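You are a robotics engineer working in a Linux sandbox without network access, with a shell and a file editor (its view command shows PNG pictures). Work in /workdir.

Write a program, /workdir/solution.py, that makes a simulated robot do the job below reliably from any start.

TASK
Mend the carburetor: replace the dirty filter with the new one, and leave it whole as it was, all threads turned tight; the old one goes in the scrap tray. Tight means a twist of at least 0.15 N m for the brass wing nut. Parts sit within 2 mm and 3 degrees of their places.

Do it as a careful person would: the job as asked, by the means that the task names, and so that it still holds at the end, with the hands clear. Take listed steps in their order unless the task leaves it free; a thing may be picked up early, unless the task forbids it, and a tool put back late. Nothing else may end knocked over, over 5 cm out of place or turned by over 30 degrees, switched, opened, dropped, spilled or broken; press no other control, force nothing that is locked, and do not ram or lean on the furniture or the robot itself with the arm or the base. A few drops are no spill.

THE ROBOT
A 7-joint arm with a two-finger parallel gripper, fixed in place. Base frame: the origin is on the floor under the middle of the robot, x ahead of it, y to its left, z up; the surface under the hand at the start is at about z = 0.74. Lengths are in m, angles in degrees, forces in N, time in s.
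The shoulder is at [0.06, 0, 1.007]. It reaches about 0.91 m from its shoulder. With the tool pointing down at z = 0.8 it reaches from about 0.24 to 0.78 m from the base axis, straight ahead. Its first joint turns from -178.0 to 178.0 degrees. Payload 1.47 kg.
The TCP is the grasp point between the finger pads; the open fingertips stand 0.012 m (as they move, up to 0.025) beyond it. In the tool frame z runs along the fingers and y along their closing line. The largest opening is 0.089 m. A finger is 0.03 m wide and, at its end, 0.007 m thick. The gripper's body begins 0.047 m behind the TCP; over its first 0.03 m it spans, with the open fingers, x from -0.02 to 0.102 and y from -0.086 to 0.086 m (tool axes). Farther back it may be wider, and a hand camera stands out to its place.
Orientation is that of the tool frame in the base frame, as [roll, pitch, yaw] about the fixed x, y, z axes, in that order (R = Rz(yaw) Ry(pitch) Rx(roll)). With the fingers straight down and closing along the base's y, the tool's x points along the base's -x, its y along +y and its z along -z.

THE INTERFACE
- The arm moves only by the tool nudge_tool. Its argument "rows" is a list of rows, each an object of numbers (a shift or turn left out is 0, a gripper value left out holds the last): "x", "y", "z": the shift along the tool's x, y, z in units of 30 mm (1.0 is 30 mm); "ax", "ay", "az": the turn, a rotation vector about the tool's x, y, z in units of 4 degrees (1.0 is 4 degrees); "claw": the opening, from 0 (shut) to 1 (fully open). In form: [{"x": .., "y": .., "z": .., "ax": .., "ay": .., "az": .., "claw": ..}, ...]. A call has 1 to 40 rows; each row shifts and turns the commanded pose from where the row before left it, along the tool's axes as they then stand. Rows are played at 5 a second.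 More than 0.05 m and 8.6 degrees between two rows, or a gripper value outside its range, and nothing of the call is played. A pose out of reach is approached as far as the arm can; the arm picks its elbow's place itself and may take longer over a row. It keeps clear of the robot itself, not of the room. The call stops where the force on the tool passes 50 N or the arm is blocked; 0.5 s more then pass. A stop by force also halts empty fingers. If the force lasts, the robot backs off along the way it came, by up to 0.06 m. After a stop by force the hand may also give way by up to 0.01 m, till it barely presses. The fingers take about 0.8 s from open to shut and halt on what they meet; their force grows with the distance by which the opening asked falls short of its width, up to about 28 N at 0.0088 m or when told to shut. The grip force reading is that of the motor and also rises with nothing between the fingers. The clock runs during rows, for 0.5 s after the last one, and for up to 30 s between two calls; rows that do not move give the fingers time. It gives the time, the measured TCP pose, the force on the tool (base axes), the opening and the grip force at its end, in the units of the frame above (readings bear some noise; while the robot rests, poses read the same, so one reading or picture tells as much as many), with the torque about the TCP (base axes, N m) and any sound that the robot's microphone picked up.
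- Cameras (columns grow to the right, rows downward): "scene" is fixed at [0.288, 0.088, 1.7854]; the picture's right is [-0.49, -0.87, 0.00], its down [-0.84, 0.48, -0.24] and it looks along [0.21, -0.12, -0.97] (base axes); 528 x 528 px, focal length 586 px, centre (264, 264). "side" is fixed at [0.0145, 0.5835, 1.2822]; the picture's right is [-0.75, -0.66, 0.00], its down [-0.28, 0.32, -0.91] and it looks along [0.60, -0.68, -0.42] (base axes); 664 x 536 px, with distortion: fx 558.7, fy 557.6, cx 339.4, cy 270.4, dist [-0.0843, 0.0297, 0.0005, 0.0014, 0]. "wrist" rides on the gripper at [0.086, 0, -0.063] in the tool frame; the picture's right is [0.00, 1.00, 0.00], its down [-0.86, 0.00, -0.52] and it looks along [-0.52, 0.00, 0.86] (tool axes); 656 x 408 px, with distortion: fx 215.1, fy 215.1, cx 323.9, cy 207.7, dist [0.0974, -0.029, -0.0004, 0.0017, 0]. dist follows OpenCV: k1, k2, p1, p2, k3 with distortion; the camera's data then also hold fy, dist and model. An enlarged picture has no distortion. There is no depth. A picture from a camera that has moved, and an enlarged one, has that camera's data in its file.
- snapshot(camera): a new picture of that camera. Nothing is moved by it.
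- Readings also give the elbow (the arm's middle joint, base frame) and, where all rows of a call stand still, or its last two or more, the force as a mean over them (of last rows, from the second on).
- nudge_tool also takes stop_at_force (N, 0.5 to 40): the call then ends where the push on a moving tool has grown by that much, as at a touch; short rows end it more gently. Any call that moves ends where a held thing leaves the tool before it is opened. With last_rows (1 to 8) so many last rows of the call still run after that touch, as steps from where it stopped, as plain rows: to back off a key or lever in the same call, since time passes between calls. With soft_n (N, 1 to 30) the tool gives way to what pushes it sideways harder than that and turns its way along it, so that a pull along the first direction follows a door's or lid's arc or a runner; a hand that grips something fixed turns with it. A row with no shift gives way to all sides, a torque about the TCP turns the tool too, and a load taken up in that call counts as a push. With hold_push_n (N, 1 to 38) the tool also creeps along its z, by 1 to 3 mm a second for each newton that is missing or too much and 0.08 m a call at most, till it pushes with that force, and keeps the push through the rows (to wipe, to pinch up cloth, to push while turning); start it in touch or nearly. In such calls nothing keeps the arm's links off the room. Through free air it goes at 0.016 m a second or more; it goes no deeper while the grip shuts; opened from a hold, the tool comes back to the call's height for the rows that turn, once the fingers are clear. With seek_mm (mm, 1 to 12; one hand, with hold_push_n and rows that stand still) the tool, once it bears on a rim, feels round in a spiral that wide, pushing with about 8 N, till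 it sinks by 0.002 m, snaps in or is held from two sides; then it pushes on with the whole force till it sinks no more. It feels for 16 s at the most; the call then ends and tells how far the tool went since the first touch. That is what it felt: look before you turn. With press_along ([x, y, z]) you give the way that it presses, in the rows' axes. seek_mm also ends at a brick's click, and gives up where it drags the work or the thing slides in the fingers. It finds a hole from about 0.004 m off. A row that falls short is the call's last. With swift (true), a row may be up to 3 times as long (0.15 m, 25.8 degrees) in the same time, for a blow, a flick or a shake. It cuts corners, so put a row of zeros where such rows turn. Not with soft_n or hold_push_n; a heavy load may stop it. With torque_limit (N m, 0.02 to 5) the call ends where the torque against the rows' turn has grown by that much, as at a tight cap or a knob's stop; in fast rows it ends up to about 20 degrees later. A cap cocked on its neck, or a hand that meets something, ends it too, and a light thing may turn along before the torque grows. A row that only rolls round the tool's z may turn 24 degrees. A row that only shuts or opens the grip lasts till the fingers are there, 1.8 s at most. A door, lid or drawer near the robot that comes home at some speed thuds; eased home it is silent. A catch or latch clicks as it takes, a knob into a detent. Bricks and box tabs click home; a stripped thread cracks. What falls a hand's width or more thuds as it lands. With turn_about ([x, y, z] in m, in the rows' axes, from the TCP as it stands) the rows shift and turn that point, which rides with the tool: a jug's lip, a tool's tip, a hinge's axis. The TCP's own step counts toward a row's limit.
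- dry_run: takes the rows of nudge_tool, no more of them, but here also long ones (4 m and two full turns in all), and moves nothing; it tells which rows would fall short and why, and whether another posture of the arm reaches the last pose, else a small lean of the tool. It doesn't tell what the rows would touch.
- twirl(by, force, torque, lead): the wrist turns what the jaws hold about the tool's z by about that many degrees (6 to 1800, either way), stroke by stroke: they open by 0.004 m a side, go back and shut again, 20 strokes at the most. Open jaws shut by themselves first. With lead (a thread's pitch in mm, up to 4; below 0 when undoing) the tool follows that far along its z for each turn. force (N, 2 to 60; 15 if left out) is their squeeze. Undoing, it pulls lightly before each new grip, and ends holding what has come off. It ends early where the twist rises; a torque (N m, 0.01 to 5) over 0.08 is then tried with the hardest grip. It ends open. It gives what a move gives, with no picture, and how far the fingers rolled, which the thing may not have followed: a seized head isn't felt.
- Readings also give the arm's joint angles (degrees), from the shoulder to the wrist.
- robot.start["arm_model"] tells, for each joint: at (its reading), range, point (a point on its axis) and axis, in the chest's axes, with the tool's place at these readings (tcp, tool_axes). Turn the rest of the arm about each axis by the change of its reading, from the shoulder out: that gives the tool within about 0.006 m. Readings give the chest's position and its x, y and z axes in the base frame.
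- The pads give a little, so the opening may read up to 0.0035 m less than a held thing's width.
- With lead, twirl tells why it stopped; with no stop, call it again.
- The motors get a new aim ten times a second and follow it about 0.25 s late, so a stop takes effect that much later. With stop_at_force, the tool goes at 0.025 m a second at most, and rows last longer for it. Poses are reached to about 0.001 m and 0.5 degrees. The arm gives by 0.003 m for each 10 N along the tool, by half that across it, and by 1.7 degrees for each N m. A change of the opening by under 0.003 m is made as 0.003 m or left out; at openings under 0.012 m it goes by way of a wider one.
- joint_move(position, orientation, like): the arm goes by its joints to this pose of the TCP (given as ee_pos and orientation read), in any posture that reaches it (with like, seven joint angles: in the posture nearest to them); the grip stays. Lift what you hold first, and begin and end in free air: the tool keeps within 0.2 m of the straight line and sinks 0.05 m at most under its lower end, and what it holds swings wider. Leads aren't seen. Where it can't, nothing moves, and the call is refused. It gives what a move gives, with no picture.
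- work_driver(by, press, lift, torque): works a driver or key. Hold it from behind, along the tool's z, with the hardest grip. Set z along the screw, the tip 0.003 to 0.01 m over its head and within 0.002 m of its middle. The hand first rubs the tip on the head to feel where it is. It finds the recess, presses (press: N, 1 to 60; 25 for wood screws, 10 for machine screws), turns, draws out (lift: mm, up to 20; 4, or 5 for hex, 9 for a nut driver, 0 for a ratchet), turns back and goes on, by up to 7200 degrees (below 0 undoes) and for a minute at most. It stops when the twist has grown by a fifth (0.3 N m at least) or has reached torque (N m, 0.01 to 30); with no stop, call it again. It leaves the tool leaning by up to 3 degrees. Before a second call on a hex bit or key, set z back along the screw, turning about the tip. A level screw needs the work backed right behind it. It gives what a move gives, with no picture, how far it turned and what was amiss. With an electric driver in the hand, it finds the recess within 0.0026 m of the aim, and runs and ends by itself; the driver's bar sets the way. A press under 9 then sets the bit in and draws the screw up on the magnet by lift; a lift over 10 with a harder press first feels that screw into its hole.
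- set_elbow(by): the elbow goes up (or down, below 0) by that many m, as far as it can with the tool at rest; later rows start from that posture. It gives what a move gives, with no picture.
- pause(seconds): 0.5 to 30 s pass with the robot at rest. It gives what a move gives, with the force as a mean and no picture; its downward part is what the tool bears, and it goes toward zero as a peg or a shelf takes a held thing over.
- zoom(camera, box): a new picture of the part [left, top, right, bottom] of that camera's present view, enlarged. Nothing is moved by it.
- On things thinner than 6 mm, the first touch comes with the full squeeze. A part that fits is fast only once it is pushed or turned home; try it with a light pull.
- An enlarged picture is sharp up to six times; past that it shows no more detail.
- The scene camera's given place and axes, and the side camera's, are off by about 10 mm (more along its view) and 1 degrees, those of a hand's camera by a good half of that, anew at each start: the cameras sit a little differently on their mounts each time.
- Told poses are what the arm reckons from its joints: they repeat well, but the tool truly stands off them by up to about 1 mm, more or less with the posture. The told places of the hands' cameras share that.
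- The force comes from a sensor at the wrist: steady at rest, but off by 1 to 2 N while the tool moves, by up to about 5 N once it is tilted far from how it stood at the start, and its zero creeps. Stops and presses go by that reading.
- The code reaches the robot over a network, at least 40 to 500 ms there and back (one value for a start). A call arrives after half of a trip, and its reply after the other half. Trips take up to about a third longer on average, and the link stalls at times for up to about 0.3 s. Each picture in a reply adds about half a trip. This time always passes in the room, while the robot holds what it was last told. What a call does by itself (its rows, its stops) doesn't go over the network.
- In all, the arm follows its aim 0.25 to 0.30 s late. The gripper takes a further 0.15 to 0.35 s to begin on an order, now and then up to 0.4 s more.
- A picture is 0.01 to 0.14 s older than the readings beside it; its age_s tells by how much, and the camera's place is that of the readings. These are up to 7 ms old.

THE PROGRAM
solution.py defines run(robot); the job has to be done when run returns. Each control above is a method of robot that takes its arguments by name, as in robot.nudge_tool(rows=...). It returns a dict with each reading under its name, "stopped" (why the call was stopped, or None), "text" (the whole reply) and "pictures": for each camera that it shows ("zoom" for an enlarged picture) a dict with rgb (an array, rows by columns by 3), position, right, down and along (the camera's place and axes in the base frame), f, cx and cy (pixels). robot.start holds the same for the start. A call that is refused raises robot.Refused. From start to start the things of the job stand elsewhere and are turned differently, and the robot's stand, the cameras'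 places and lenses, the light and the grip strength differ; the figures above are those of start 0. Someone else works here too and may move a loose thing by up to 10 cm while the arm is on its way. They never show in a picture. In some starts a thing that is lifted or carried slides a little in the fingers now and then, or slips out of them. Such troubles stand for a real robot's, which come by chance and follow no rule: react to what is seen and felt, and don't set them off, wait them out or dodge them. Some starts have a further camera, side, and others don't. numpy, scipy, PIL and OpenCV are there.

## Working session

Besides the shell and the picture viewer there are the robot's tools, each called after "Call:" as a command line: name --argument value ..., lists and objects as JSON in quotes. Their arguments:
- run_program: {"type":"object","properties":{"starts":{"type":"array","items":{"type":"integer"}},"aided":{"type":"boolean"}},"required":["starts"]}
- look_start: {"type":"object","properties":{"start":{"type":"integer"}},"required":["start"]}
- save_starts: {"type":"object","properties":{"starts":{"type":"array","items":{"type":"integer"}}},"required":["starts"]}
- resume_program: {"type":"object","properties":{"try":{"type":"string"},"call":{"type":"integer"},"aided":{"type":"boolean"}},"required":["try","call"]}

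Start 0 reads:
t: 0.0
ee_pos: [0.4374, -0.1876, 1.1614]
orientation: [180.0, -0.1, 179.9]
contact_force: [0.0, 0.0, 0.0]
wrist_torque: [0.0, -0.01, 0.0]
width: 0.0887
finger_force: 0.1
joint angles: [-54.2, -9.1, 24.4, 93.7, 3.7, 94.6, 150.3]
elbow: [0.0779, 0.0119, 1.304]
chest position: [-0.0001, -0.0, 1.0068]
chest axes: [[1.0, 0.0, 0.0], [0.0, 1.0, 0.0], [0.0, 0.0, 1.0]]
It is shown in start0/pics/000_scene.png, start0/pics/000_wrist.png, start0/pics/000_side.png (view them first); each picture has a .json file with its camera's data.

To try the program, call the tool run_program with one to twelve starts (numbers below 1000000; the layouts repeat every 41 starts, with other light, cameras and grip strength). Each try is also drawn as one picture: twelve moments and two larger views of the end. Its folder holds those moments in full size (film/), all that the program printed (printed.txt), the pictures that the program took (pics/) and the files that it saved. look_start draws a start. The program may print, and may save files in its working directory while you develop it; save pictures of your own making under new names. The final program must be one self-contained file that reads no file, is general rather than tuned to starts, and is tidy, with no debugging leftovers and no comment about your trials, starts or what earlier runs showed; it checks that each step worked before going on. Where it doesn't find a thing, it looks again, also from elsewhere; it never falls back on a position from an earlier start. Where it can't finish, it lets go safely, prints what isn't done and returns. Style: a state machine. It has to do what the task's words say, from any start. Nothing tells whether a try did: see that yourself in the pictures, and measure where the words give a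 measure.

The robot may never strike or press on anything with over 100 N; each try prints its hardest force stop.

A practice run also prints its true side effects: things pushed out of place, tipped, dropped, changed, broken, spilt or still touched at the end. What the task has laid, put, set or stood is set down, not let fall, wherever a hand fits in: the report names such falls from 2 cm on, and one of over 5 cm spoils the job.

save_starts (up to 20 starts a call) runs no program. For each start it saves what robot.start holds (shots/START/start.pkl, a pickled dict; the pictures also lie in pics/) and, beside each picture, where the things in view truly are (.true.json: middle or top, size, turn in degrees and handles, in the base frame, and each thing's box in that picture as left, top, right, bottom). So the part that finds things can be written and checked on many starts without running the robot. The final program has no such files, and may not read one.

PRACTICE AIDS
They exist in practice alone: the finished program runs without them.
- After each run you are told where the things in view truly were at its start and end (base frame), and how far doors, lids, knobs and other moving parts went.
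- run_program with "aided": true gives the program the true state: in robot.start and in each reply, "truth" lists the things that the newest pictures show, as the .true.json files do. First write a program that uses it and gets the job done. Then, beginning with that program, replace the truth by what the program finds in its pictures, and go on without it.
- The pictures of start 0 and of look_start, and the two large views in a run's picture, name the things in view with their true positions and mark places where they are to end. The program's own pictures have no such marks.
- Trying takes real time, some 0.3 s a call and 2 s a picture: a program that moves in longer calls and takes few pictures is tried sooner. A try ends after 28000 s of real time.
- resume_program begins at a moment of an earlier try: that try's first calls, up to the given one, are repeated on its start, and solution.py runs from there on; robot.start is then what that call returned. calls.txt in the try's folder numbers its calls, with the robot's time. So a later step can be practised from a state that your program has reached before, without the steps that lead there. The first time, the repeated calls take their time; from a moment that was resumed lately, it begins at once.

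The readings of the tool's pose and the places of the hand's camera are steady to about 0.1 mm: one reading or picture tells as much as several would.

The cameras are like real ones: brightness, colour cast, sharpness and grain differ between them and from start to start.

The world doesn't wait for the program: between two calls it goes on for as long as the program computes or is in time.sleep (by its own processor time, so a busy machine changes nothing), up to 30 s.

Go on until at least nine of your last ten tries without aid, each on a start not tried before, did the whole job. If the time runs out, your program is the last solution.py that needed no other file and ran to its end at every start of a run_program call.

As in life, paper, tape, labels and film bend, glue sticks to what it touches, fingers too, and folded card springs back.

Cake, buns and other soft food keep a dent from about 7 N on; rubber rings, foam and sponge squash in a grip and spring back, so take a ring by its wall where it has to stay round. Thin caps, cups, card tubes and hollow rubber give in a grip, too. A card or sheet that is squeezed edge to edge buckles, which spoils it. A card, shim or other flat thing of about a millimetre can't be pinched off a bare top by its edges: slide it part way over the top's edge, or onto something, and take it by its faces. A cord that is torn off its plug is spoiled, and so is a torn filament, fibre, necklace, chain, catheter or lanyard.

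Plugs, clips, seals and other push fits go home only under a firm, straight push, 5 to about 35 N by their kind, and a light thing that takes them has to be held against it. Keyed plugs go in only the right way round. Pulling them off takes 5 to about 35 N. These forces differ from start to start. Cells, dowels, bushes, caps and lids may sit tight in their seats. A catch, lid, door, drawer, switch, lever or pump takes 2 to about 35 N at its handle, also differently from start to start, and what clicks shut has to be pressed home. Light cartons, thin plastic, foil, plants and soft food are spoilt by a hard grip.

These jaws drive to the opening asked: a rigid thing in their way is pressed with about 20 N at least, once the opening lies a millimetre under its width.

```bash
cd /workdir; ls -laR . | head -50; cat start0/pics/*.json; nproc; python3 -V; pip list 2>/dev/null
```

```text
.:
total 16
drwxr-xr-x  4 agent agent 4096 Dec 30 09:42 .
drwxr-xr-x 22 root  root  4096 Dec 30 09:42 ..
drwxr-xr-x  2 agent agent 4096 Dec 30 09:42 pics
drwxr-xr-x  3 agent agent 4096 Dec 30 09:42 start0

./pics:
total 8
drwxr-xr-x 2 agent agent 4096 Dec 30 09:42 .
drwxr-xr-x 4 agent agent 4096 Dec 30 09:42 ..

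./start0:
total 12
drwxr-xr-x 3 agent agent 4096 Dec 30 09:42 .
drwxr-xr-x 4 agent agent 4096 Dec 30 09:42 ..
drwxr-xr-x 2 agent agent 4096 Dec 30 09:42 pics

./start0/pics:
total 1244
drwxr-xr-x 2 agent agent   4096 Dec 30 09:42 .
drwxr-xr-x 3 agent agent   4096 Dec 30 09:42 ..
-rw-r--r-- 1 agent agent    192 Jan  1  1970 000_scene.json
-rw-r--r-- 1 agent agent 439425 Jan  1  1970 000_scene.png
-rw-r--r-- 1 agent agent    276 Jan  1  1970 000_side.json
-rw-r--r-- 1 agent agent 450877 Jan  1  1970 000_side.png
-rw-r--r-- 1 agent agent    273 Jan  1  1970 000_wrist.json
-rw-r--r-- 1 agent agent 355634 Jan  1  1970 000_wrist.png
{"position": [0.288, 0.088, 1.7854], "right": [-0.493, -0.87, 0.0], "down": [-0.8448, 0.4787, -0.2391], "along": [0.208, -0.1179, -0.971], "f": 586.5, "cx": 264.0, "cy": 264.0, "age_s": 0.138}{"position": [0.0145, 0.5835, 1.2822], "right": [-0.7537, -0.6572, 0.0], "down": [-0.2782, 0.3191, -0.906], "along": [0.5954, -0.6829, -0.4233], "f": 558.7, "cx": 339.4, "cy": 270.4, "fy": 557.6, "dist": [-0.0843, 0.0297, 0.0005, 0.0014, 0], "model": "radial", "age_s": 0.124}{"position": [0.3511, -0.1871, 1.2246], "right": [0.0002, 1.0, -0.0003], "down": [0.8558, -0.0, 0.5174], "along": [0.5174, -0.0003, -0.8558], "f": 215.1, "cx": 323.9, "cy": 207.7, "fy": 215.1, "dist": [0.0974, -0.029, -0.0004, 0.0017, 0], "model": "radial", "age_s": 0.132}2
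Python 3.13.15
```

View /workdir/start0/pics/000_scene.png

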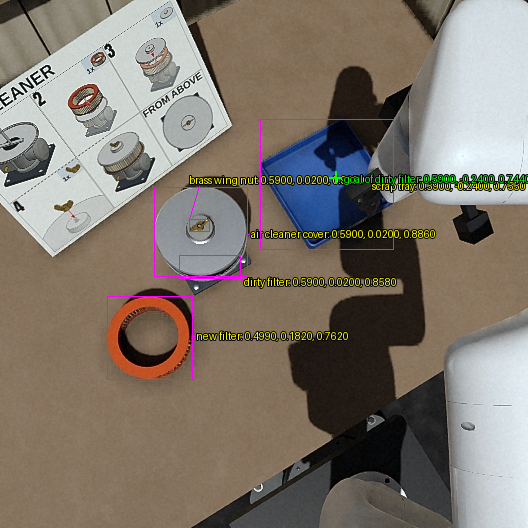

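View /workdir/start0/pics/000_wrist.png

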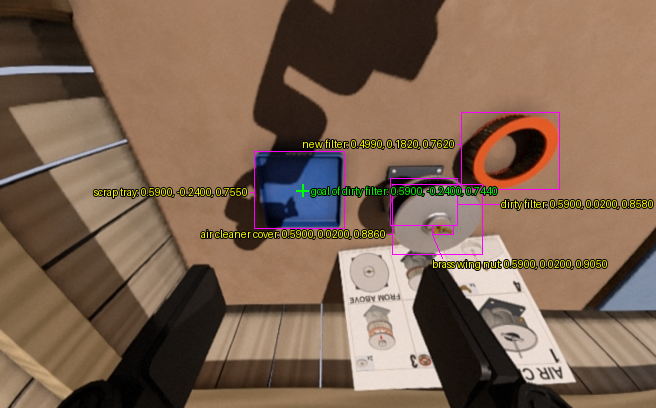

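View /workdir/start0/pics/000_side.png

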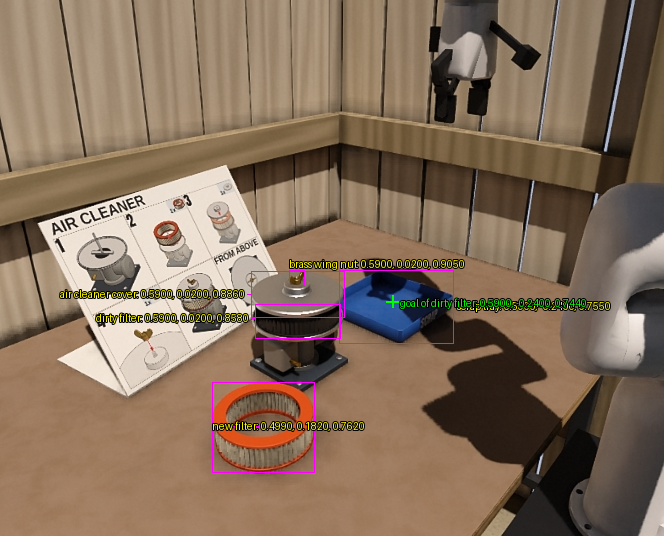

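Call:
save_starts --starts '[0,1,2,3,4,5,6,7,8,9,10,11,12,13,14,15,16,17,18,19]'

```text
shots/0: start.pkl, pics/000_scene.true.json, pics/000_wrist.true.json, pics/000_side.true.json
shots/1: start.pkl, pics/000_scene.true.json, pics/000_wrist.true.json, pics/000_side.true.json
shots/2: start.pkl, pics/000_scene.true.json, pics/000_wrist.true.json, pics/000_side.true.json
shots/3: start.pkl, pics/000_scene.true.json, pics/000_wrist.true.json, pics/000_side.true.json
shots/4: start.pkl, pics/000_scene.true.json, pics/000_wrist.true.json, pics/000_side.true.json
shots/5: start.pkl, pics/000_scene.true.json, pics/000_wrist.true.json, pics/000_side.true.json
shots/6: start.pkl, pics/000_scene.true.json, pics/000_wrist.true.json, pics/000_side.true.json
shots/7: start.pkl, pics/000_scene.true.json, pics/000_wrist.true.json, pics/000_side.true.json
shots/8: start.pkl, pics/000_scene.true.json, pics/000_wrist.true.json, pics/000_side.true.json
shots/9: start.pkl, pics/000_scene.true.json, pics/000_wrist.true.json, pics/000_side.true.json
shots/10: start.pkl, pics/000_scene.true.json, pics/000_wrist.true.json, pics/000_side.true.json
shots/11: start.pkl, pics/000_scene.true.json, pics/000_wrist.true.json, pics/000_side.true.json
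shots/12: start.pkl, pics/000_scene.true.json, pics/000_wrist.true.json, pics/000_side.true.json
shots/13: start.pkl, pics/000_scene.true.json, pics/000_wrist.true.json, pics/000_side.true.json
shots/14: start.pkl, pics/000_scene.true.json, pics/000_wrist.true.json, pics/000_side.true.json
shots/15: start.pkl, pics/000_scene.true.json, pics/000_wrist.true.json, pics/000_side.true.json
shots/16: start.pkl, pics/000_scene.true.json, pics/000_wrist.true.json, pics/000_side.true.json
shots/17: start.pkl, pics/000_scene.true.json, pics/000_wrist.true.json, pics/000_side.true.json
shots/18: start.pkl, pics/000_scene.true.json, pics/000_wrist.true.json, pics/000_side.true.json
shots/19: start.pkl, pics/000_scene.true.json, pics/000_wrist.true.json, pics/000_side.true.json
```

```bash
cd /workdir; ls -R shots | head -40; python3 -c "
import numpy, scipy, cv2, PIL; print(numpy.__version__, scipy.__version__, cv2.__version__, PIL.__version__)"; python3 -c "import matplotlib; print(matplotlib.__version__)"; free -g
```

```text
shots:
0
1
10
11
12
13
14
15
16
17
18
19
2
3
4
5
6
7
8
9

shots/0:
pics
start.pkl

shots/0/pics:
000_scene.json
000_scene.png
000_scene.true.json
000_side.json
000_side.png
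000_side.true.json
000_wrist.json
000_wrist.png
000_wrist.true.json

shots/1:
pics
start.pkl
2.3.5 1.16.1 4.12.0 12.3.0
               total        used        free      shared  buff/cache   available
Mem:               3           0           3           0           0           3
Swap:              0           0           0Traceback (most recent call last):
  File "<string>", line 1, in <module>
    import matplotlib; print(matplotlib.__version__)
    ^^^^^^^^^^^^^^^^^
ModuleNotFoundError: No module named 'matplotlib'
```

```bash
cd /workdir; cat shots/0/pics/000_scene.true.json; echo; python3 -c "
import pickle
s=pickle.load(open('shots/0/start.pkl','rb'))
for k,v in s.items():
    if k=='pictures':
        for c,p in v.items(): print(c,{a:(b if a!='rgb' else b.shape) for a,b in p.items()})
    else: print(k,v)
"
python3 - <<'E'
import json,pickle
for i in range(20):
    s=pickle.load(open(f'shots/{i}/start.pkl','rb'))
    print(i,s['ee_pos'],s['orientation'],list(s['pictures']),s['chest position'] if 'chest position' in s else '')
    seen={}
    for c in s['pictures']:
        t=json.load(open(f'shots/{i}/pics/000_{c}.true.json'))
        t=t if isinstance(t,list) else t.get('things',t)
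        for o in t:
            seen[o['name']]={k:v for k,v in o.items() if k not in('box','name')}
    for k,v in seen.items(): print('   ',k,v)
E
```

```text
{"time_s": 0.0, "things": [{"name": "new filter", "centre": [0.499, 0.182, 0.762], "size": [0.14, 0.14, 0.045], "yaw": 104.0, "tilt": 0, "foot_top_z": [0.74, 0.785], "box": [107, 296, 192, 379]}, {"name": "air cleaner cover", "centre": [0.59, 0.02, 0.886], "size": [0.15, 0.15, 0.02], "yaw": -90.0, "tilt": 0, "foot_top_z": [0.876, 0.896], "box": [154, 187, 247, 276]}, {"name": "brass wing nut", "centre": [0.59, 0.02, 0.905], "size": [0.034, 0.013, 0.017], "yaw": -90.0, "tilt": 0, "foot_top_z": [0.896, 0.913], "box": [189, 219, 209, 231]}, {"name": "dirty filter", "centre": [0.59, 0.02, 0.858], "size": [0.14, 0.14, 0.045], "yaw": -90.0, "tilt": 0, "foot_top_z": [0.835, 0.88], "box": [179, 255, 240, 278]}, {"name": "scrap tray", "top": [0.59, -0.24, 0.744], "size": [0.18, 0.18], "yaw": -90.0}, {"name": "scrap tray", "centre": [0.59, -0.24, 0.755], "size": [0.19, 0.19, 0.03], "yaw": -90.0, "tilt": 0, "foot_top_z": [0.74, 0.77], "box": [260, 119, 393, 249]}]}
stopped None
text t: 0.0
ee_pos: [0.4374, -0.1876, 1.1614]
orientation: [180.0, -0.1, 179.9]
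contact_force: [0.0, 0.0, 0.0]
wrist_torque: [0.0, -0.01, 0.0]
width: 0.0887
finger_force: 0.1
joint angles: [-54.2, -9.1, 24.4, 93.7, 3.7, 94.6, 150.3]
elbow: [0.0779, 0.0119, 1.304]
chest position: [-0.0001, -0.0, 1.0068]
chest axes: [[1.0, 0.0, 0.0], [0.0, 1.0, 0.0], [0.0, 0.0, 1.0]]
t 0.0
ee_pos [0.4374, -0.1876, 1.1614]
orientation [180.0, -0.1, 179.9]
contact_force [0.0, 0.0, 0.0]
wrist_torque [0.0, -0.01, 0.0]
width 0.0887
finger_force 0.1
joint angles [-54.2, -9.1, 24.4, 93.7, 3.7, 94.6, 150.3]
elbow [0.0779, 0.0119, 1.304]
chest position [-0.0001, -0.0, 1.0068]
chest axes [[1.0, 0.0, 0.0], [0.0, 1.0, 0.0], [0.0, 0.0, 1.0]]
scene {'position': array([0.288 , 0.088 , 1.7854]), 'right': array([-0.493, -0.87 ,  0.   ]), 'down': array([-0.8448,  0.4787, -0.2391]), 'along': array([ 0.208 , -0.1179, -0.971 ]), 'f': 586.5, 'cx': 264.0, 'cy': 264.0, 'age_s': 0.138, 'rgb': (528, 528, 3)}
wrist {'position': array([ 0.3511, -0.1871,  1.2246]), 'right': array([ 2.e-04,  1.e+00, -3.e-04]), 'down': array([ 0.8558, -0.    ,  0.5174]), 'along': array([ 5.174e-01, -3.000e-04, -8.558e-01]), 'f': 215.1, 'cx': 323.9, 'cy': 207.7, 'fy': 215.1, 'dist': array([ 0.0974, -0.029 , -0.0004,  0.0017,  0.    ]), 'model': 'radial', 'age_s': 0.132, 'rgb': (408, 656, 3)}
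side {'position': array([0.0145, 0.5835, 1.2822]), 'right': array([-0.7537, -0.6572,  0.    ]), 'down': array([-0.2782,  0.3191, -0.906 ]), 'along': array([ 0.5954, -0.6829, -0.4233]), 'f': 558.7, 'cx': 339.4, 'cy': 270.4, 'fy': 557.6, 'dist': array([-0.0843,  0.0297,  0.0005,  0.0014,  0.    ]), 'model': 'radial', 'age_s': 0.124, 'rgb': (536, 664, 3)}
arm_model {'at': [-54.17, -9.1, 24.41, 93.72, 3.7, 94.61, 150.31], 'range': [[-175.0, 175.0], [-116.0, 118.0], [-175.0, 175.0], [-3.0, 181.0], [-175.0, 175.0], [-95.0, 178.0], [-175.0, 175.0]], 'point': [[0.06, 0.0, 0.0], [0.06, 0.0, 0.0], [0.0329, 0.0376, 0.2893], [0.0781, 0.012, 0.2969], [0.3717, -0.1499, 0.4012], [0.3717, -0.1499, 0.4012], [0.4376, -0.1877, 0.3042]], 'axis': [[0.0, 0.0, 1.0], [0.8108, 0.5853, 0.0], [-0.0926, 0.1282, 0.9874], [0.4995, 0.8638, -0.0654], [0.8655, -0.4945, 0.0796], [0.4961, 0.8682, -0.001], [-0.0011, -0.0005, -1.0]], 'slides': [False, False, False, False, False, False, False], 'tcp': [0.4374, -0.1877, 0.1544], 'tool_axes': [[-1.0, 0.001, 0.0011], [0.001, 1.0, -0.0005], [-0.0011, -0.0005, -1.0]]}
0 [0.4374, -0.1876, 1.1614] [180.0, -0.1, 179.9] ['scene', 'wrist', 'side'] [-0.0001, -0.0, 1.0068]
    new filter {'centre': [0.499, 0.182, 0.762], 'size': [0.14, 0.14, 0.045], 'yaw': 104.0, 'tilt': 0, 'foot_top_z': [0.74, 0.785]}
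    air cleaner cover {'centre': [0.59, 0.02, 0.886], 'size': [0.15, 0.15, 0.02], 'yaw': -90.0, 'tilt': 0, 'foot_top_z': [0.876, 0.896]}
    brass wing nut {'centre': [0.59, 0.02, 0.905], 'size': [0.034, 0.013, 0.017], 'yaw': -90.0, 'tilt': 0, 'foot_top_z': [0.896, 0.913]}
    dirty filter {'centre': [0.59, 0.02, 0.858], 'size': [0.14, 0.14, 0.045], 'yaw': -90.0, 'tilt': 0, 'foot_top_z': [0.835, 0.88]}
    scrap tray {'centre': [0.59, -0.24, 0.755], 'size': [0.19, 0.19, 0.03], 'yaw': -90.0, 'tilt': 0, 'foot_top_z': [0.74, 0.77]}
1 [0.4471, 0.2119, 1.1526] [-180.0, 0.0, 180.0] ['scene', 'wrist', 'side'] [0.0, -0.0001, 1.0068]
    new filter {'centre': [0.616, 0.291, 0.762], 'size': [0.14, 0.14, 0.045], 'yaw': -171.0, 'tilt': 0, 'foot_top_z': [0.74, 0.785]}
    air cleaner cover {'centre': [0.69, 0.07, 0.886], 'size': [0.15, 0.15, 0.02], 'yaw': -90.0, 'tilt': 0, 'foot_top_z': [0.876, 0.896]}
    brass wing nut {'centre': [0.69, 0.07, 0.905], 'size': [0.034, 0.013, 0.017], 'yaw': -90.0, 'tilt': 0, 'foot_top_z': [0.896, 0.913]}
    dirty filter {'centre': [0.69, 0.07, 0.858], 'size': [0.14, 0.14, 0.045], 'yaw': -90.0, 'tilt': 0, 'foot_top_z': [0.835, 0.88]}
    scrap tray {'top': [0.69, -0.19, 0.744], 'size': [0.18, 0.18], 'yaw': -90.0}
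2 [0.2849, 0.1473, 1.1899] [180.0, -0.1, -180.0] ['scene', 'wrist', 'side'] [-0.0, 0.0001, 1.007]
    new filter {'centre': [0.583, 0.233, 0.762], 'size': [0.14, 0.14, 0.045], 'yaw': 81.0, 'tilt': 0, 'foot_top_z': [0.74, 0.785]}
    air cleaner cover {'centre': [0.59, 0.07, 0.886], 'size': [0.15, 0.15, 0.02], 'yaw': -90.0, 'tilt': 0, 'foot_top_z': [0.876, 0.896]}
    brass wing nut {'centre': [0.59, 0.07, 0.905], 'size': [0.034, 0.013, 0.017], 'yaw': -90.0, 'tilt': 0, 'foot_top_z': [0.896, 0.913]}
    dirty filter {'centre': [0.59, 0.07, 0.858], 'size': [0.14, 0.14, 0.045], 'yaw': -90.0, 'tilt': 0, 'foot_top_z': [0.835, 0.88]}
    scrap tray {'top': [0.59, -0.19, 0.744], 'size': [0.18, 0.18], 'yaw': -90.0}
3 [0.3911, 0.0191, 1.1485] [-179.9, 0.0, -180.0] ['scene', 'wrist', 'side'] [0.0, 0.0, 1.007]
    new filter {'centre': [0.538, 0.332, 0.762], 'size': [0.14, 0.14, 0.045], 'yaw': 53.0, 'tilt': 0, 'foot_top_z': [0.74, 0.785]}
    air cleaner cover {'centre': [0.59, 0.07, 0.886], 'size': [0.15, 0.15, 0.02], 'yaw': -90.0, 'tilt': 0, 'foot_top_z': [0.876, 0.896]}
    brass wing nut {'centre': [0.59, 0.07, 0.905], 'size': [0.034, 0.013, 0.017], 'yaw': -90.0, 'tilt': 0, 'foot_top_z': [0.896, 0.913]}
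    dirty filter {'centre': [0.59, 0.07, 0.858], 'size': [0.14, 0.14, 0.045], 'yaw': -90.0, 'tilt': 0, 'foot_top_z': [0.835, 0.88]}
    scrap tray {'top': [0.59, -0.19, 0.744], 'size': [0.18, 0.18], 'yaw': -90.0}
4 [0.4644, -0.1559, 1.178] [180.0, -0.1, 179.9] ['scene', 'wrist', 'side'] [-0.0001, 0.0, 1.0069]
    new filter {'centre': [0.527, 0.329, 0.762], 'size': [0.14, 0.14, 0.045], 'yaw': -38.0, 'tilt': 0, 'foot_top_z': [0.74, 0.785]}
    air cleaner cover {'centre': [0.64, 0.12, 0.886], 'size': [0.15, 0.15, 0.02], 'yaw': -90.0, 'tilt': 0, 'foot_top_z': [0.876, 0.896]}
    brass wing nut {'centre': [0.64, 0.12, 0.905], 'size': [0.034, 0.013, 0.017], 'yaw': -90.0, 'tilt': 0, 'foot_top_z': [0.896, 0.913]}
    dirty filter {'centre': [0.64, 0.12, 0.858], 'size': [0.14, 0.14, 0.045], 'yaw': -90.0, 'tilt': 0, 'foot_top_z': [0.835, 0.88]}
    scrap tray {'top': [0.64, -0.14, 0.744], 'size': [0.18, 0.18], 'yaw': -90.0}
5 [0.3482, -0.3684, 1.1034] [-180.0, 0.0, 179.9] ['scene', 'wrist', 'side'] [-0.0, -0.0002, 1.0073]
    new filter {'centre': [0.59, -0.044, 0.762], 'size': [0.14, 0.14, 0.045], 'yaw': 34.0, 'tilt': 0, 'foot_top_z': [0.74, 0.785]}
    air cleaner cover {'centre': [0.573, -0.332, 0.886], 'size': [0.15, 0.15, 0.02], 'yaw': -135.0, 'tilt': 0, 'foot_top_z': [0.876, 0.896]}
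    brass wing nut {'centre': [0.573, -0.332, 0.905], 'size': [0.034, 0.013, 0.017], 'yaw': -135.0, 'tilt': 0, 'foot_top_z': [0.896, 0.913]}
    dirty filter {'centre': [0.573, -0.332, 0.858], 'size': [0.14, 0.14, 0.045], 'yaw': -135.0, 'tilt': 0, 'foot_top_z': [0.835, 0.88]}
    scrap tray {'centre': [0.389, -0.516, 0.755], 'size': [0.19, 0.19, 0.03], 'yaw': -135.0, 'tilt': 0, 'foot_top_z': [0.74, 0.77]}
6 [0.3043, 0.1008, 1.1975] [-179.7, 0.1, -179.9] ['scene', 'wrist', 'side'] [-0.0, -0.0001, 1.007]
    new filter {'centre': [0.552, 0.275, 0.762], 'size': [0.14, 0.14, 0.045], 'yaw': 93.0, 'tilt': 0, 'foot_top_z': [0.74, 0.785]}
    air cleaner cover {'centre': [0.64, 0.07, 0.886], 'size': [0.15, 0.15, 0.02], 'yaw': -90.0, 'tilt': 0, 'foot_top_z': [0.876, 0.896]}
    brass wing nut {'centre': [0.64, 0.07, 0.905], 'size': [0.034, 0.013, 0.017], 'yaw': -90.0, 'tilt': 0, 'foot_top_z': [0.896, 0.913]}
    dirty filter {'centre': [0.64, 0.07, 0.858], 'size': [0.14, 0.14, 0.045], 'yaw': -90.0, 'tilt': 0, 'foot_top_z': [0.835, 0.88]}
    scrap tray {'top': [0.64, -0.19, 0.744], 'size': [0.18, 0.18], 'yaw': -90.0}
7 [0.3832, -0.0809, 1.0931] [-180.0, 0.0, -179.9] ['scene', 'wrist', 'side'] [-0.0001, 0.0001, 1.0069]
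    new filter {'centre': [0.611, 0.394, 0.762], 'size': [0.14, 0.14, 0.045], 'yaw': 71.0, 'tilt': 0, 'foot_top_z': [0.74, 0.785]}
    air cleaner cover {'centre': [0.59, 0.12, 0.886], 'size': [0.15, 0.15, 0.02], 'yaw': -90.0, 'tilt': 0, 'foot_top_z': [0.876, 0.896]}
    brass wing nut {'centre': [0.59, 0.12, 0.905], 'size': [0.034, 0.013, 0.017], 'yaw': -90.0, 'tilt': 0, 'foot_top_z': [0.896, 0.913]}
    dirty filter {'centre': [0.59, 0.12, 0.858], 'size': [0.14, 0.14, 0.045], 'yaw': -90.0, 'tilt': 0, 'foot_top_z': [0.835, 0.88]}
    scrap tray {'centre': [0.59, -0.14, 0.755], 'size': [0.19, 0.19, 0.03], 'yaw': -90.0, 'tilt': 0, 'foot_top_z': [0.74, 0.77]}
8 [0.3099, 0.3439, 1.1853] [-180.0, 0.0, -180.0] ['scene', 'wrist', 'side'] [0.0, -0.0001, 1.007]
    new filter {'centre': [0.467, 0.234, 0.762], 'size': [0.14, 0.14, 0.045], 'yaw': -108.0, 'tilt': 0, 'foot_top_z': [0.74, 0.785]}
    air cleaner cover {'centre': [0.64, 0.12, 0.886], 'size': [0.15, 0.15, 0.02], 'yaw': -90.0, 'tilt': 0, 'foot_top_z': [0.876, 0.896]}
    brass wing nut {'centre': [0.64, 0.12, 0.905], 'size': [0.034, 0.013, 0.017], 'yaw': -90.0, 'tilt': 0, 'foot_top_z': [0.896, 0.913]}
    dirty filter {'centre': [0.64, 0.12, 0.858], 'size': [0.14, 0.14, 0.045], 'yaw': -90.0, 'tilt': 0, 'foot_top_z': [0.835, 0.88]}
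    scrap tray {'top': [0.64, -0.14, 0.744], 'size': [0.18, 0.18], 'yaw': -90.0}
9 [0.3892, -0.1081, 1.157] [-180.0, 0.0, -179.9] ['scene', 'wrist', 'side'] [-0.0003, -0.0002, 1.0069]
    new filter {'centre': [0.515, 0.302, 0.762], 'size': [0.14, 0.14, 0.045], 'yaw': -12.0, 'tilt': 0, 'foot_top_z': [0.74, 0.785]}
    air cleaner cover {'centre': [0.59, 0.02, 0.886], 'size': [0.15, 0.15, 0.02], 'yaw': -90.0, 'tilt': 0, 'foot_top_z': [0.876, 0.896]}
    brass wing nut {'centre': [0.59, 0.02, 0.905], 'size': [0.034, 0.013, 0.017], 'yaw': -90.0, 'tilt': 0, 'foot_top_z': [0.896, 0.913]}
    dirty filter {'centre': [0.59, 0.02, 0.858], 'size': [0.14, 0.14, 0.045], 'yaw': -90.0, 'tilt': 0, 'foot_top_z': [0.835, 0.88]}
    scrap tray {'top': [0.59, -0.24, 0.744], 'size': [0.18, 0.18], 'yaw': -90.0}
10 [0.4314, 0.252, 1.1104] [180.0, 0.0, 180.0] ['scene', 'wrist', 'side'] [0.0, 0.0001, 1.0071]
    new filter {'centre': [0.544, 0.244, 0.762], 'size': [0.14, 0.14, 0.045], 'yaw': -44.0, 'tilt': 0, 'foot_top_z': [0.74, 0.785]}
    air cleaner cover {'centre': [0.59, -0.03, 0.886], 'size': [0.15, 0.15, 0.02], 'yaw': -90.0, 'tilt': 0, 'foot_top_z': [0.876, 0.896]}
    brass wing nut {'centre': [0.59, -0.03, 0.905], 'size': [0.034, 0.013, 0.017], 'yaw': -90.0, 'tilt': 0, 'foot_top_z': [0.896, 0.913]}
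    dirty filter {'centre': [0.59, -0.03, 0.858], 'size': [0.14, 0.14, 0.045], 'yaw': -90.0, 'tilt': 0, 'foot_top_z': [0.835, 0.88]}
    scrap tray {'top': [0.59, -0.29, 0.744], 'size': [0.18, 0.18], 'yaw': -90.0}
11 [0.3508, -0.2229, 1.1011] [180.0, 0.0, -179.9] ['scene', 'wrist', 'side'] [-0.0001, 0.0, 1.0071]
    new filter {'centre': [0.698, 0.258, 0.762], 'size': [0.14, 0.14, 0.045], 'yaw': 66.0, 'tilt': 0, 'foot_top_z': [0.74, 0.785]}
    air cleaner cover {'centre': [0.69, 0.02, 0.886], 'size': [0.15, 0.15, 0.02], 'yaw': -90.0, 'tilt': 0, 'foot_top_z': [0.876, 0.896]}
    brass wing nut {'centre': [0.69, 0.02, 0.905], 'size': [0.034, 0.013, 0.017], 'yaw': -90.0, 'tilt': 0, 'foot_top_z': [0.896, 0.913]}
    dirty filter {'centre': [0.69, 0.02, 0.858], 'size': [0.14, 0.14, 0.045], 'yaw': -90.0, 'tilt': 0, 'foot_top_z': [0.835, 0.88]}
    scrap tray {'top': [0.69, -0.24, 0.744], 'size': [0.18, 0.18], 'yaw': -90.0}
12 [0.4232, -0.2478, 1.0957] [180.0, 0.0, 180.0] ['scene', 'wrist', 'side'] [0.0001, 0.0001, 1.0069]
    new filter {'centre': [0.533, 0.279, 0.762], 'size': [0.14, 0.14, 0.045], 'yaw': -42.0, 'tilt': 0, 'foot_top_z': [0.74, 0.785]}
    air cleaner cover {'centre': [0.69, 0.02, 0.886], 'size': [0.15, 0.15, 0.02], 'yaw': -90.0, 'tilt': 0, 'foot_top_z': [0.876, 0.896]}
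    brass wing nut {'centre': [0.69, 0.02, 0.905], 'size': [0.034, 0.013, 0.017], 'yaw': -90.0, 'tilt': 0, 'foot_top_z': [0.896, 0.913]}
    dirty filter {'centre': [0.69, 0.02, 0.858], 'size': [0.14, 0.14, 0.045], 'yaw': -90.0, 'tilt': 0, 'foot_top_z': [0.835, 0.88]}
    scrap tray {'centre': [0.69, -0.24, 0.755], 'size': [0.19, 0.19, 0.03], 'yaw': -90.0, 'tilt': 0, 'foot_top_z': [0.74, 0.77]}
13 [0.3591, -0.0208, 1.1744] [-179.8, 0.3, 179.9] ['scene', 'wrist', 'side'] [-0.0001, 0.0002, 1.0068]
    new filter {'centre': [0.524, 0.317, 0.762], 'size': [0.14, 0.14, 0.045], 'yaw': -135.0, 'tilt': 0, 'foot_top_z': [0.74, 0.785]}
    air cleaner cover {'centre': [0.59, 0.12, 0.886], 'size': [0.15, 0.15, 0.02], 'yaw': -90.0, 'tilt': 0, 'foot_top_z': [0.876, 0.896]}
    brass wing nut {'centre': [0.59, 0.12, 0.905], 'size': [0.034, 0.013, 0.017], 'yaw': -90.0, 'tilt': 0, 'foot_top_z': [0.896, 0.913]}
    dirty filter {'centre': [0.59, 0.12, 0.858], 'size': [0.14, 0.14, 0.045], 'yaw': -90.0, 'tilt': 0, 'foot_top_z': [0.835, 0.88]}
    scrap tray {'top': [0.59, -0.14, 0.744], 'size': [0.18, 0.18], 'yaw': -90.0}
14 [0.2676, -0.2376, 1.1677] [180.0, 0.0, -180.0] ['scene', 'wrist', 'side'] [0.0, 0.0002, 1.0072]
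    new filter {'centre': [0.674, 0.23, 0.762], 'size': [0.14, 0.14, 0.045], 'yaw': -89.0, 'tilt': 0, 'foot_top_z': [0.74, 0.785]}
    air cleaner cover {'centre': [0.69, 0.02, 0.886], 'size': [0.15, 0.15, 0.02], 'yaw': -90.0, 'tilt': 0, 'foot_top_z': [0.876, 0.896]}
    brass wing nut {'centre': [0.69, 0.02, 0.905], 'size': [0.034, 0.013, 0.017], 'yaw': -90.0, 'tilt': 0, 'foot_top_z': [0.896, 0.913]}
    dirty filter {'centre': [0.69, 0.02, 0.858], 'size': [0.14, 0.14, 0.045], 'yaw': -90.0, 'tilt': 0, 'foot_top_z': [0.835, 0.88]}
    scrap tray {'top': [0.69, -0.24, 0.744], 'size': [0.18, 0.18], 'yaw': -90.0}
15 [0.4664, 0.2421, 1.1573] [-180.0, 0.0, 180.0] ['scene', 'wrist', 'side'] [-0.0001, -0.0001, 1.0069]
    new filter {'centre': [0.635, 0.288, 0.762], 'size': [0.14, 0.14, 0.045], 'yaw': -31.0, 'tilt': 0, 'foot_top_z': [0.74, 0.785]}
    air cleaner cover {'centre': [0.64, 0.07, 0.886], 'size': [0.15, 0.15, 0.02], 'yaw': -90.0, 'tilt': 0, 'foot_top_z': [0.876, 0.896]}
    brass wing nut {'centre': [0.64, 0.07, 0.905], 'size': [0.034, 0.013, 0.017], 'yaw': -90.0, 'tilt': 0, 'foot_top_z': [0.896, 0.913]}
    dirty filter {'centre': [0.64, 0.07, 0.858], 'size': [0.14, 0.14, 0.045], 'yaw': -90.0, 'tilt': 0, 'foot_top_z': [0.835, 0.88]}
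    scrap tray {'top': [0.64, -0.19, 0.744], 'size': [0.18, 0.18], 'yaw': -90.0}
16 [0.4193, 0.1915, 1.1489] [-180.0, 0.0, -179.7] ['scene', 'wrist', 'side'] [-0.0001, 0.0, 1.0071]
    new filter {'centre': [0.573, 0.356, 0.762], 'size': [0.14, 0.14, 0.045], 'yaw': -163.0, 'tilt': 0, 'foot_top_z': [0.74, 0.785]}
    air cleaner cover {'centre': [0.69, 0.17, 0.886], 'size': [0.15, 0.15, 0.02], 'yaw': -90.0, 'tilt': 0, 'foot_top_z': [0.876, 0.896]}
    brass wing nut {'centre': [0.69, 0.17, 0.905], 'size': [0.034, 0.013, 0.017], 'yaw': -90.0, 'tilt': 0, 'foot_top_z': [0.896, 0.913]}
    dirty filter {'centre': [0.69, 0.17, 0.858], 'size': [0.14, 0.14, 0.045], 'yaw': -90.0, 'tilt': 0, 'foot_top_z': [0.835, 0.88]}
    scrap tray {'top': [0.69, -0.09, 0.744], 'size': [0.18, 0.18], 'yaw': -90.0}
17 [0.4175, -0.2721, 1.1574] [-180.0, 0.0, 180.0] ['scene', 'wrist', 'side'] [0.0003, -0.0002, 1.0068]
    new filter {'centre': [0.651, 0.207, 0.762], 'size': [0.14, 0.14, 0.045], 'yaw': 9.0, 'tilt': 0, 'foot_top_z': [0.74, 0.785]}
    air cleaner cover {'centre': [0.64, 0.02, 0.886], 'size': [0.15, 0.15, 0.02], 'yaw': -90.0, 'tilt': 0, 'foot_top_z': [0.876, 0.896]}
    brass wing nut {'centre': [0.64, 0.02, 0.905], 'size': [0.034, 0.013, 0.017], 'yaw': -90.0, 'tilt': 0, 'foot_top_z': [0.896, 0.913]}
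    dirty filter {'centre': [0.64, 0.02, 0.858], 'size': [0.14, 0.14, 0.045], 'yaw': -90.0, 'tilt': 0, 'foot_top_z': [0.835, 0.88]}
    scrap tray {'top': [0.64, -0.24, 0.744], 'size': [0.18, 0.18], 'yaw': -90.0}
18 [0.39, -0.0342, 1.116] [179.8, 0.1, 180.0] ['scene', 'wrist', 'side'] [-0.0001, -0.0001, 1.0069]
    new filter {'centre': [0.524, 0.297, 0.762], 'size': [0.14, 0.14, 0.045], 'yaw': -27.0, 'tilt': 0, 'foot_top_z': [0.74, 0.785]}
    air cleaner cover {'centre': [0.59, 0.12, 0.886], 'size': [0.15, 0.15, 0.02], 'yaw': -90.0, 'tilt': 0, 'foot_top_z': [0.876, 0.896]}
    brass wing nut {'centre': [0.59, 0.12, 0.905], 'size': [0.034, 0.013, 0.017], 'yaw': -90.0, 'tilt': 0, 'foot_top_z': [0.896, 0.913]}
    dirty filter {'centre': [0.59, 0.12, 0.858], 'size': [0.14, 0.14, 0.045], 'yaw': -90.0, 'tilt': 0, 'foot_top_z': [0.835, 0.88]}
    scrap tray {'centre': [0.59, -0.14, 0.755], 'size': [0.19, 0.19, 0.03], 'yaw': -90.0, 'tilt': 0, 'foot_top_z': [0.74, 0.77]}
19 [0.3502, 0.3025, 1.1017] [-180.0, 0.0, 180.0] ['scene', 'wrist', 'side'] [0.0, 0.0, 1.0069]
    new filter {'centre': [0.686, 0.206, 0.762], 'size': [0.14, 0.14, 0.045], 'yaw': -91.0, 'tilt': 0, 'foot_top_z': [0.74, 0.785]}
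    air cleaner cover {'centre': [0.64, -0.03, 0.886], 'size': [0.15, 0.15, 0.02], 'yaw': -90.0, 'tilt': 0, 'foot_top_z': [0.876, 0.896]}
    brass wing nut {'centre': [0.64, -0.03, 0.905], 'size': [0.034, 0.013, 0.017], 'yaw': -90.0, 'tilt': 0, 'foot_top_z': [0.896, 0.913]}
    dirty filter {'centre': [0.64, -0.03, 0.858], 'size': [0.14, 0.14, 0.045], 'yaw': -90.0, 'tilt': 0, 'foot_top_z': [0.835, 0.88]}
    scrap tray {'top': [0.64, -0.29, 0.744], 'size': [0.18, 0.18], 'yaw': -90.0}
```

```bash
cd /workdir; mkdir -p view; python3 - <<'E'
from PIL import Image
for c,(w,h) in dict(scene=(400,400),side=(400,323),wrist=(400,249)).items():
    im=Image.new('RGB',(5*w,4*h))
    for i in range(20):
        try: im.paste(Image.open(f'shots/{i}/pics/000_{c}.png').resize((w,h)),((i%5)*w,(i//5)*h))
        except Exception as e: print(e)
    im.save(f'view/all_{c}.png')
E
```

```text
(no output)
```

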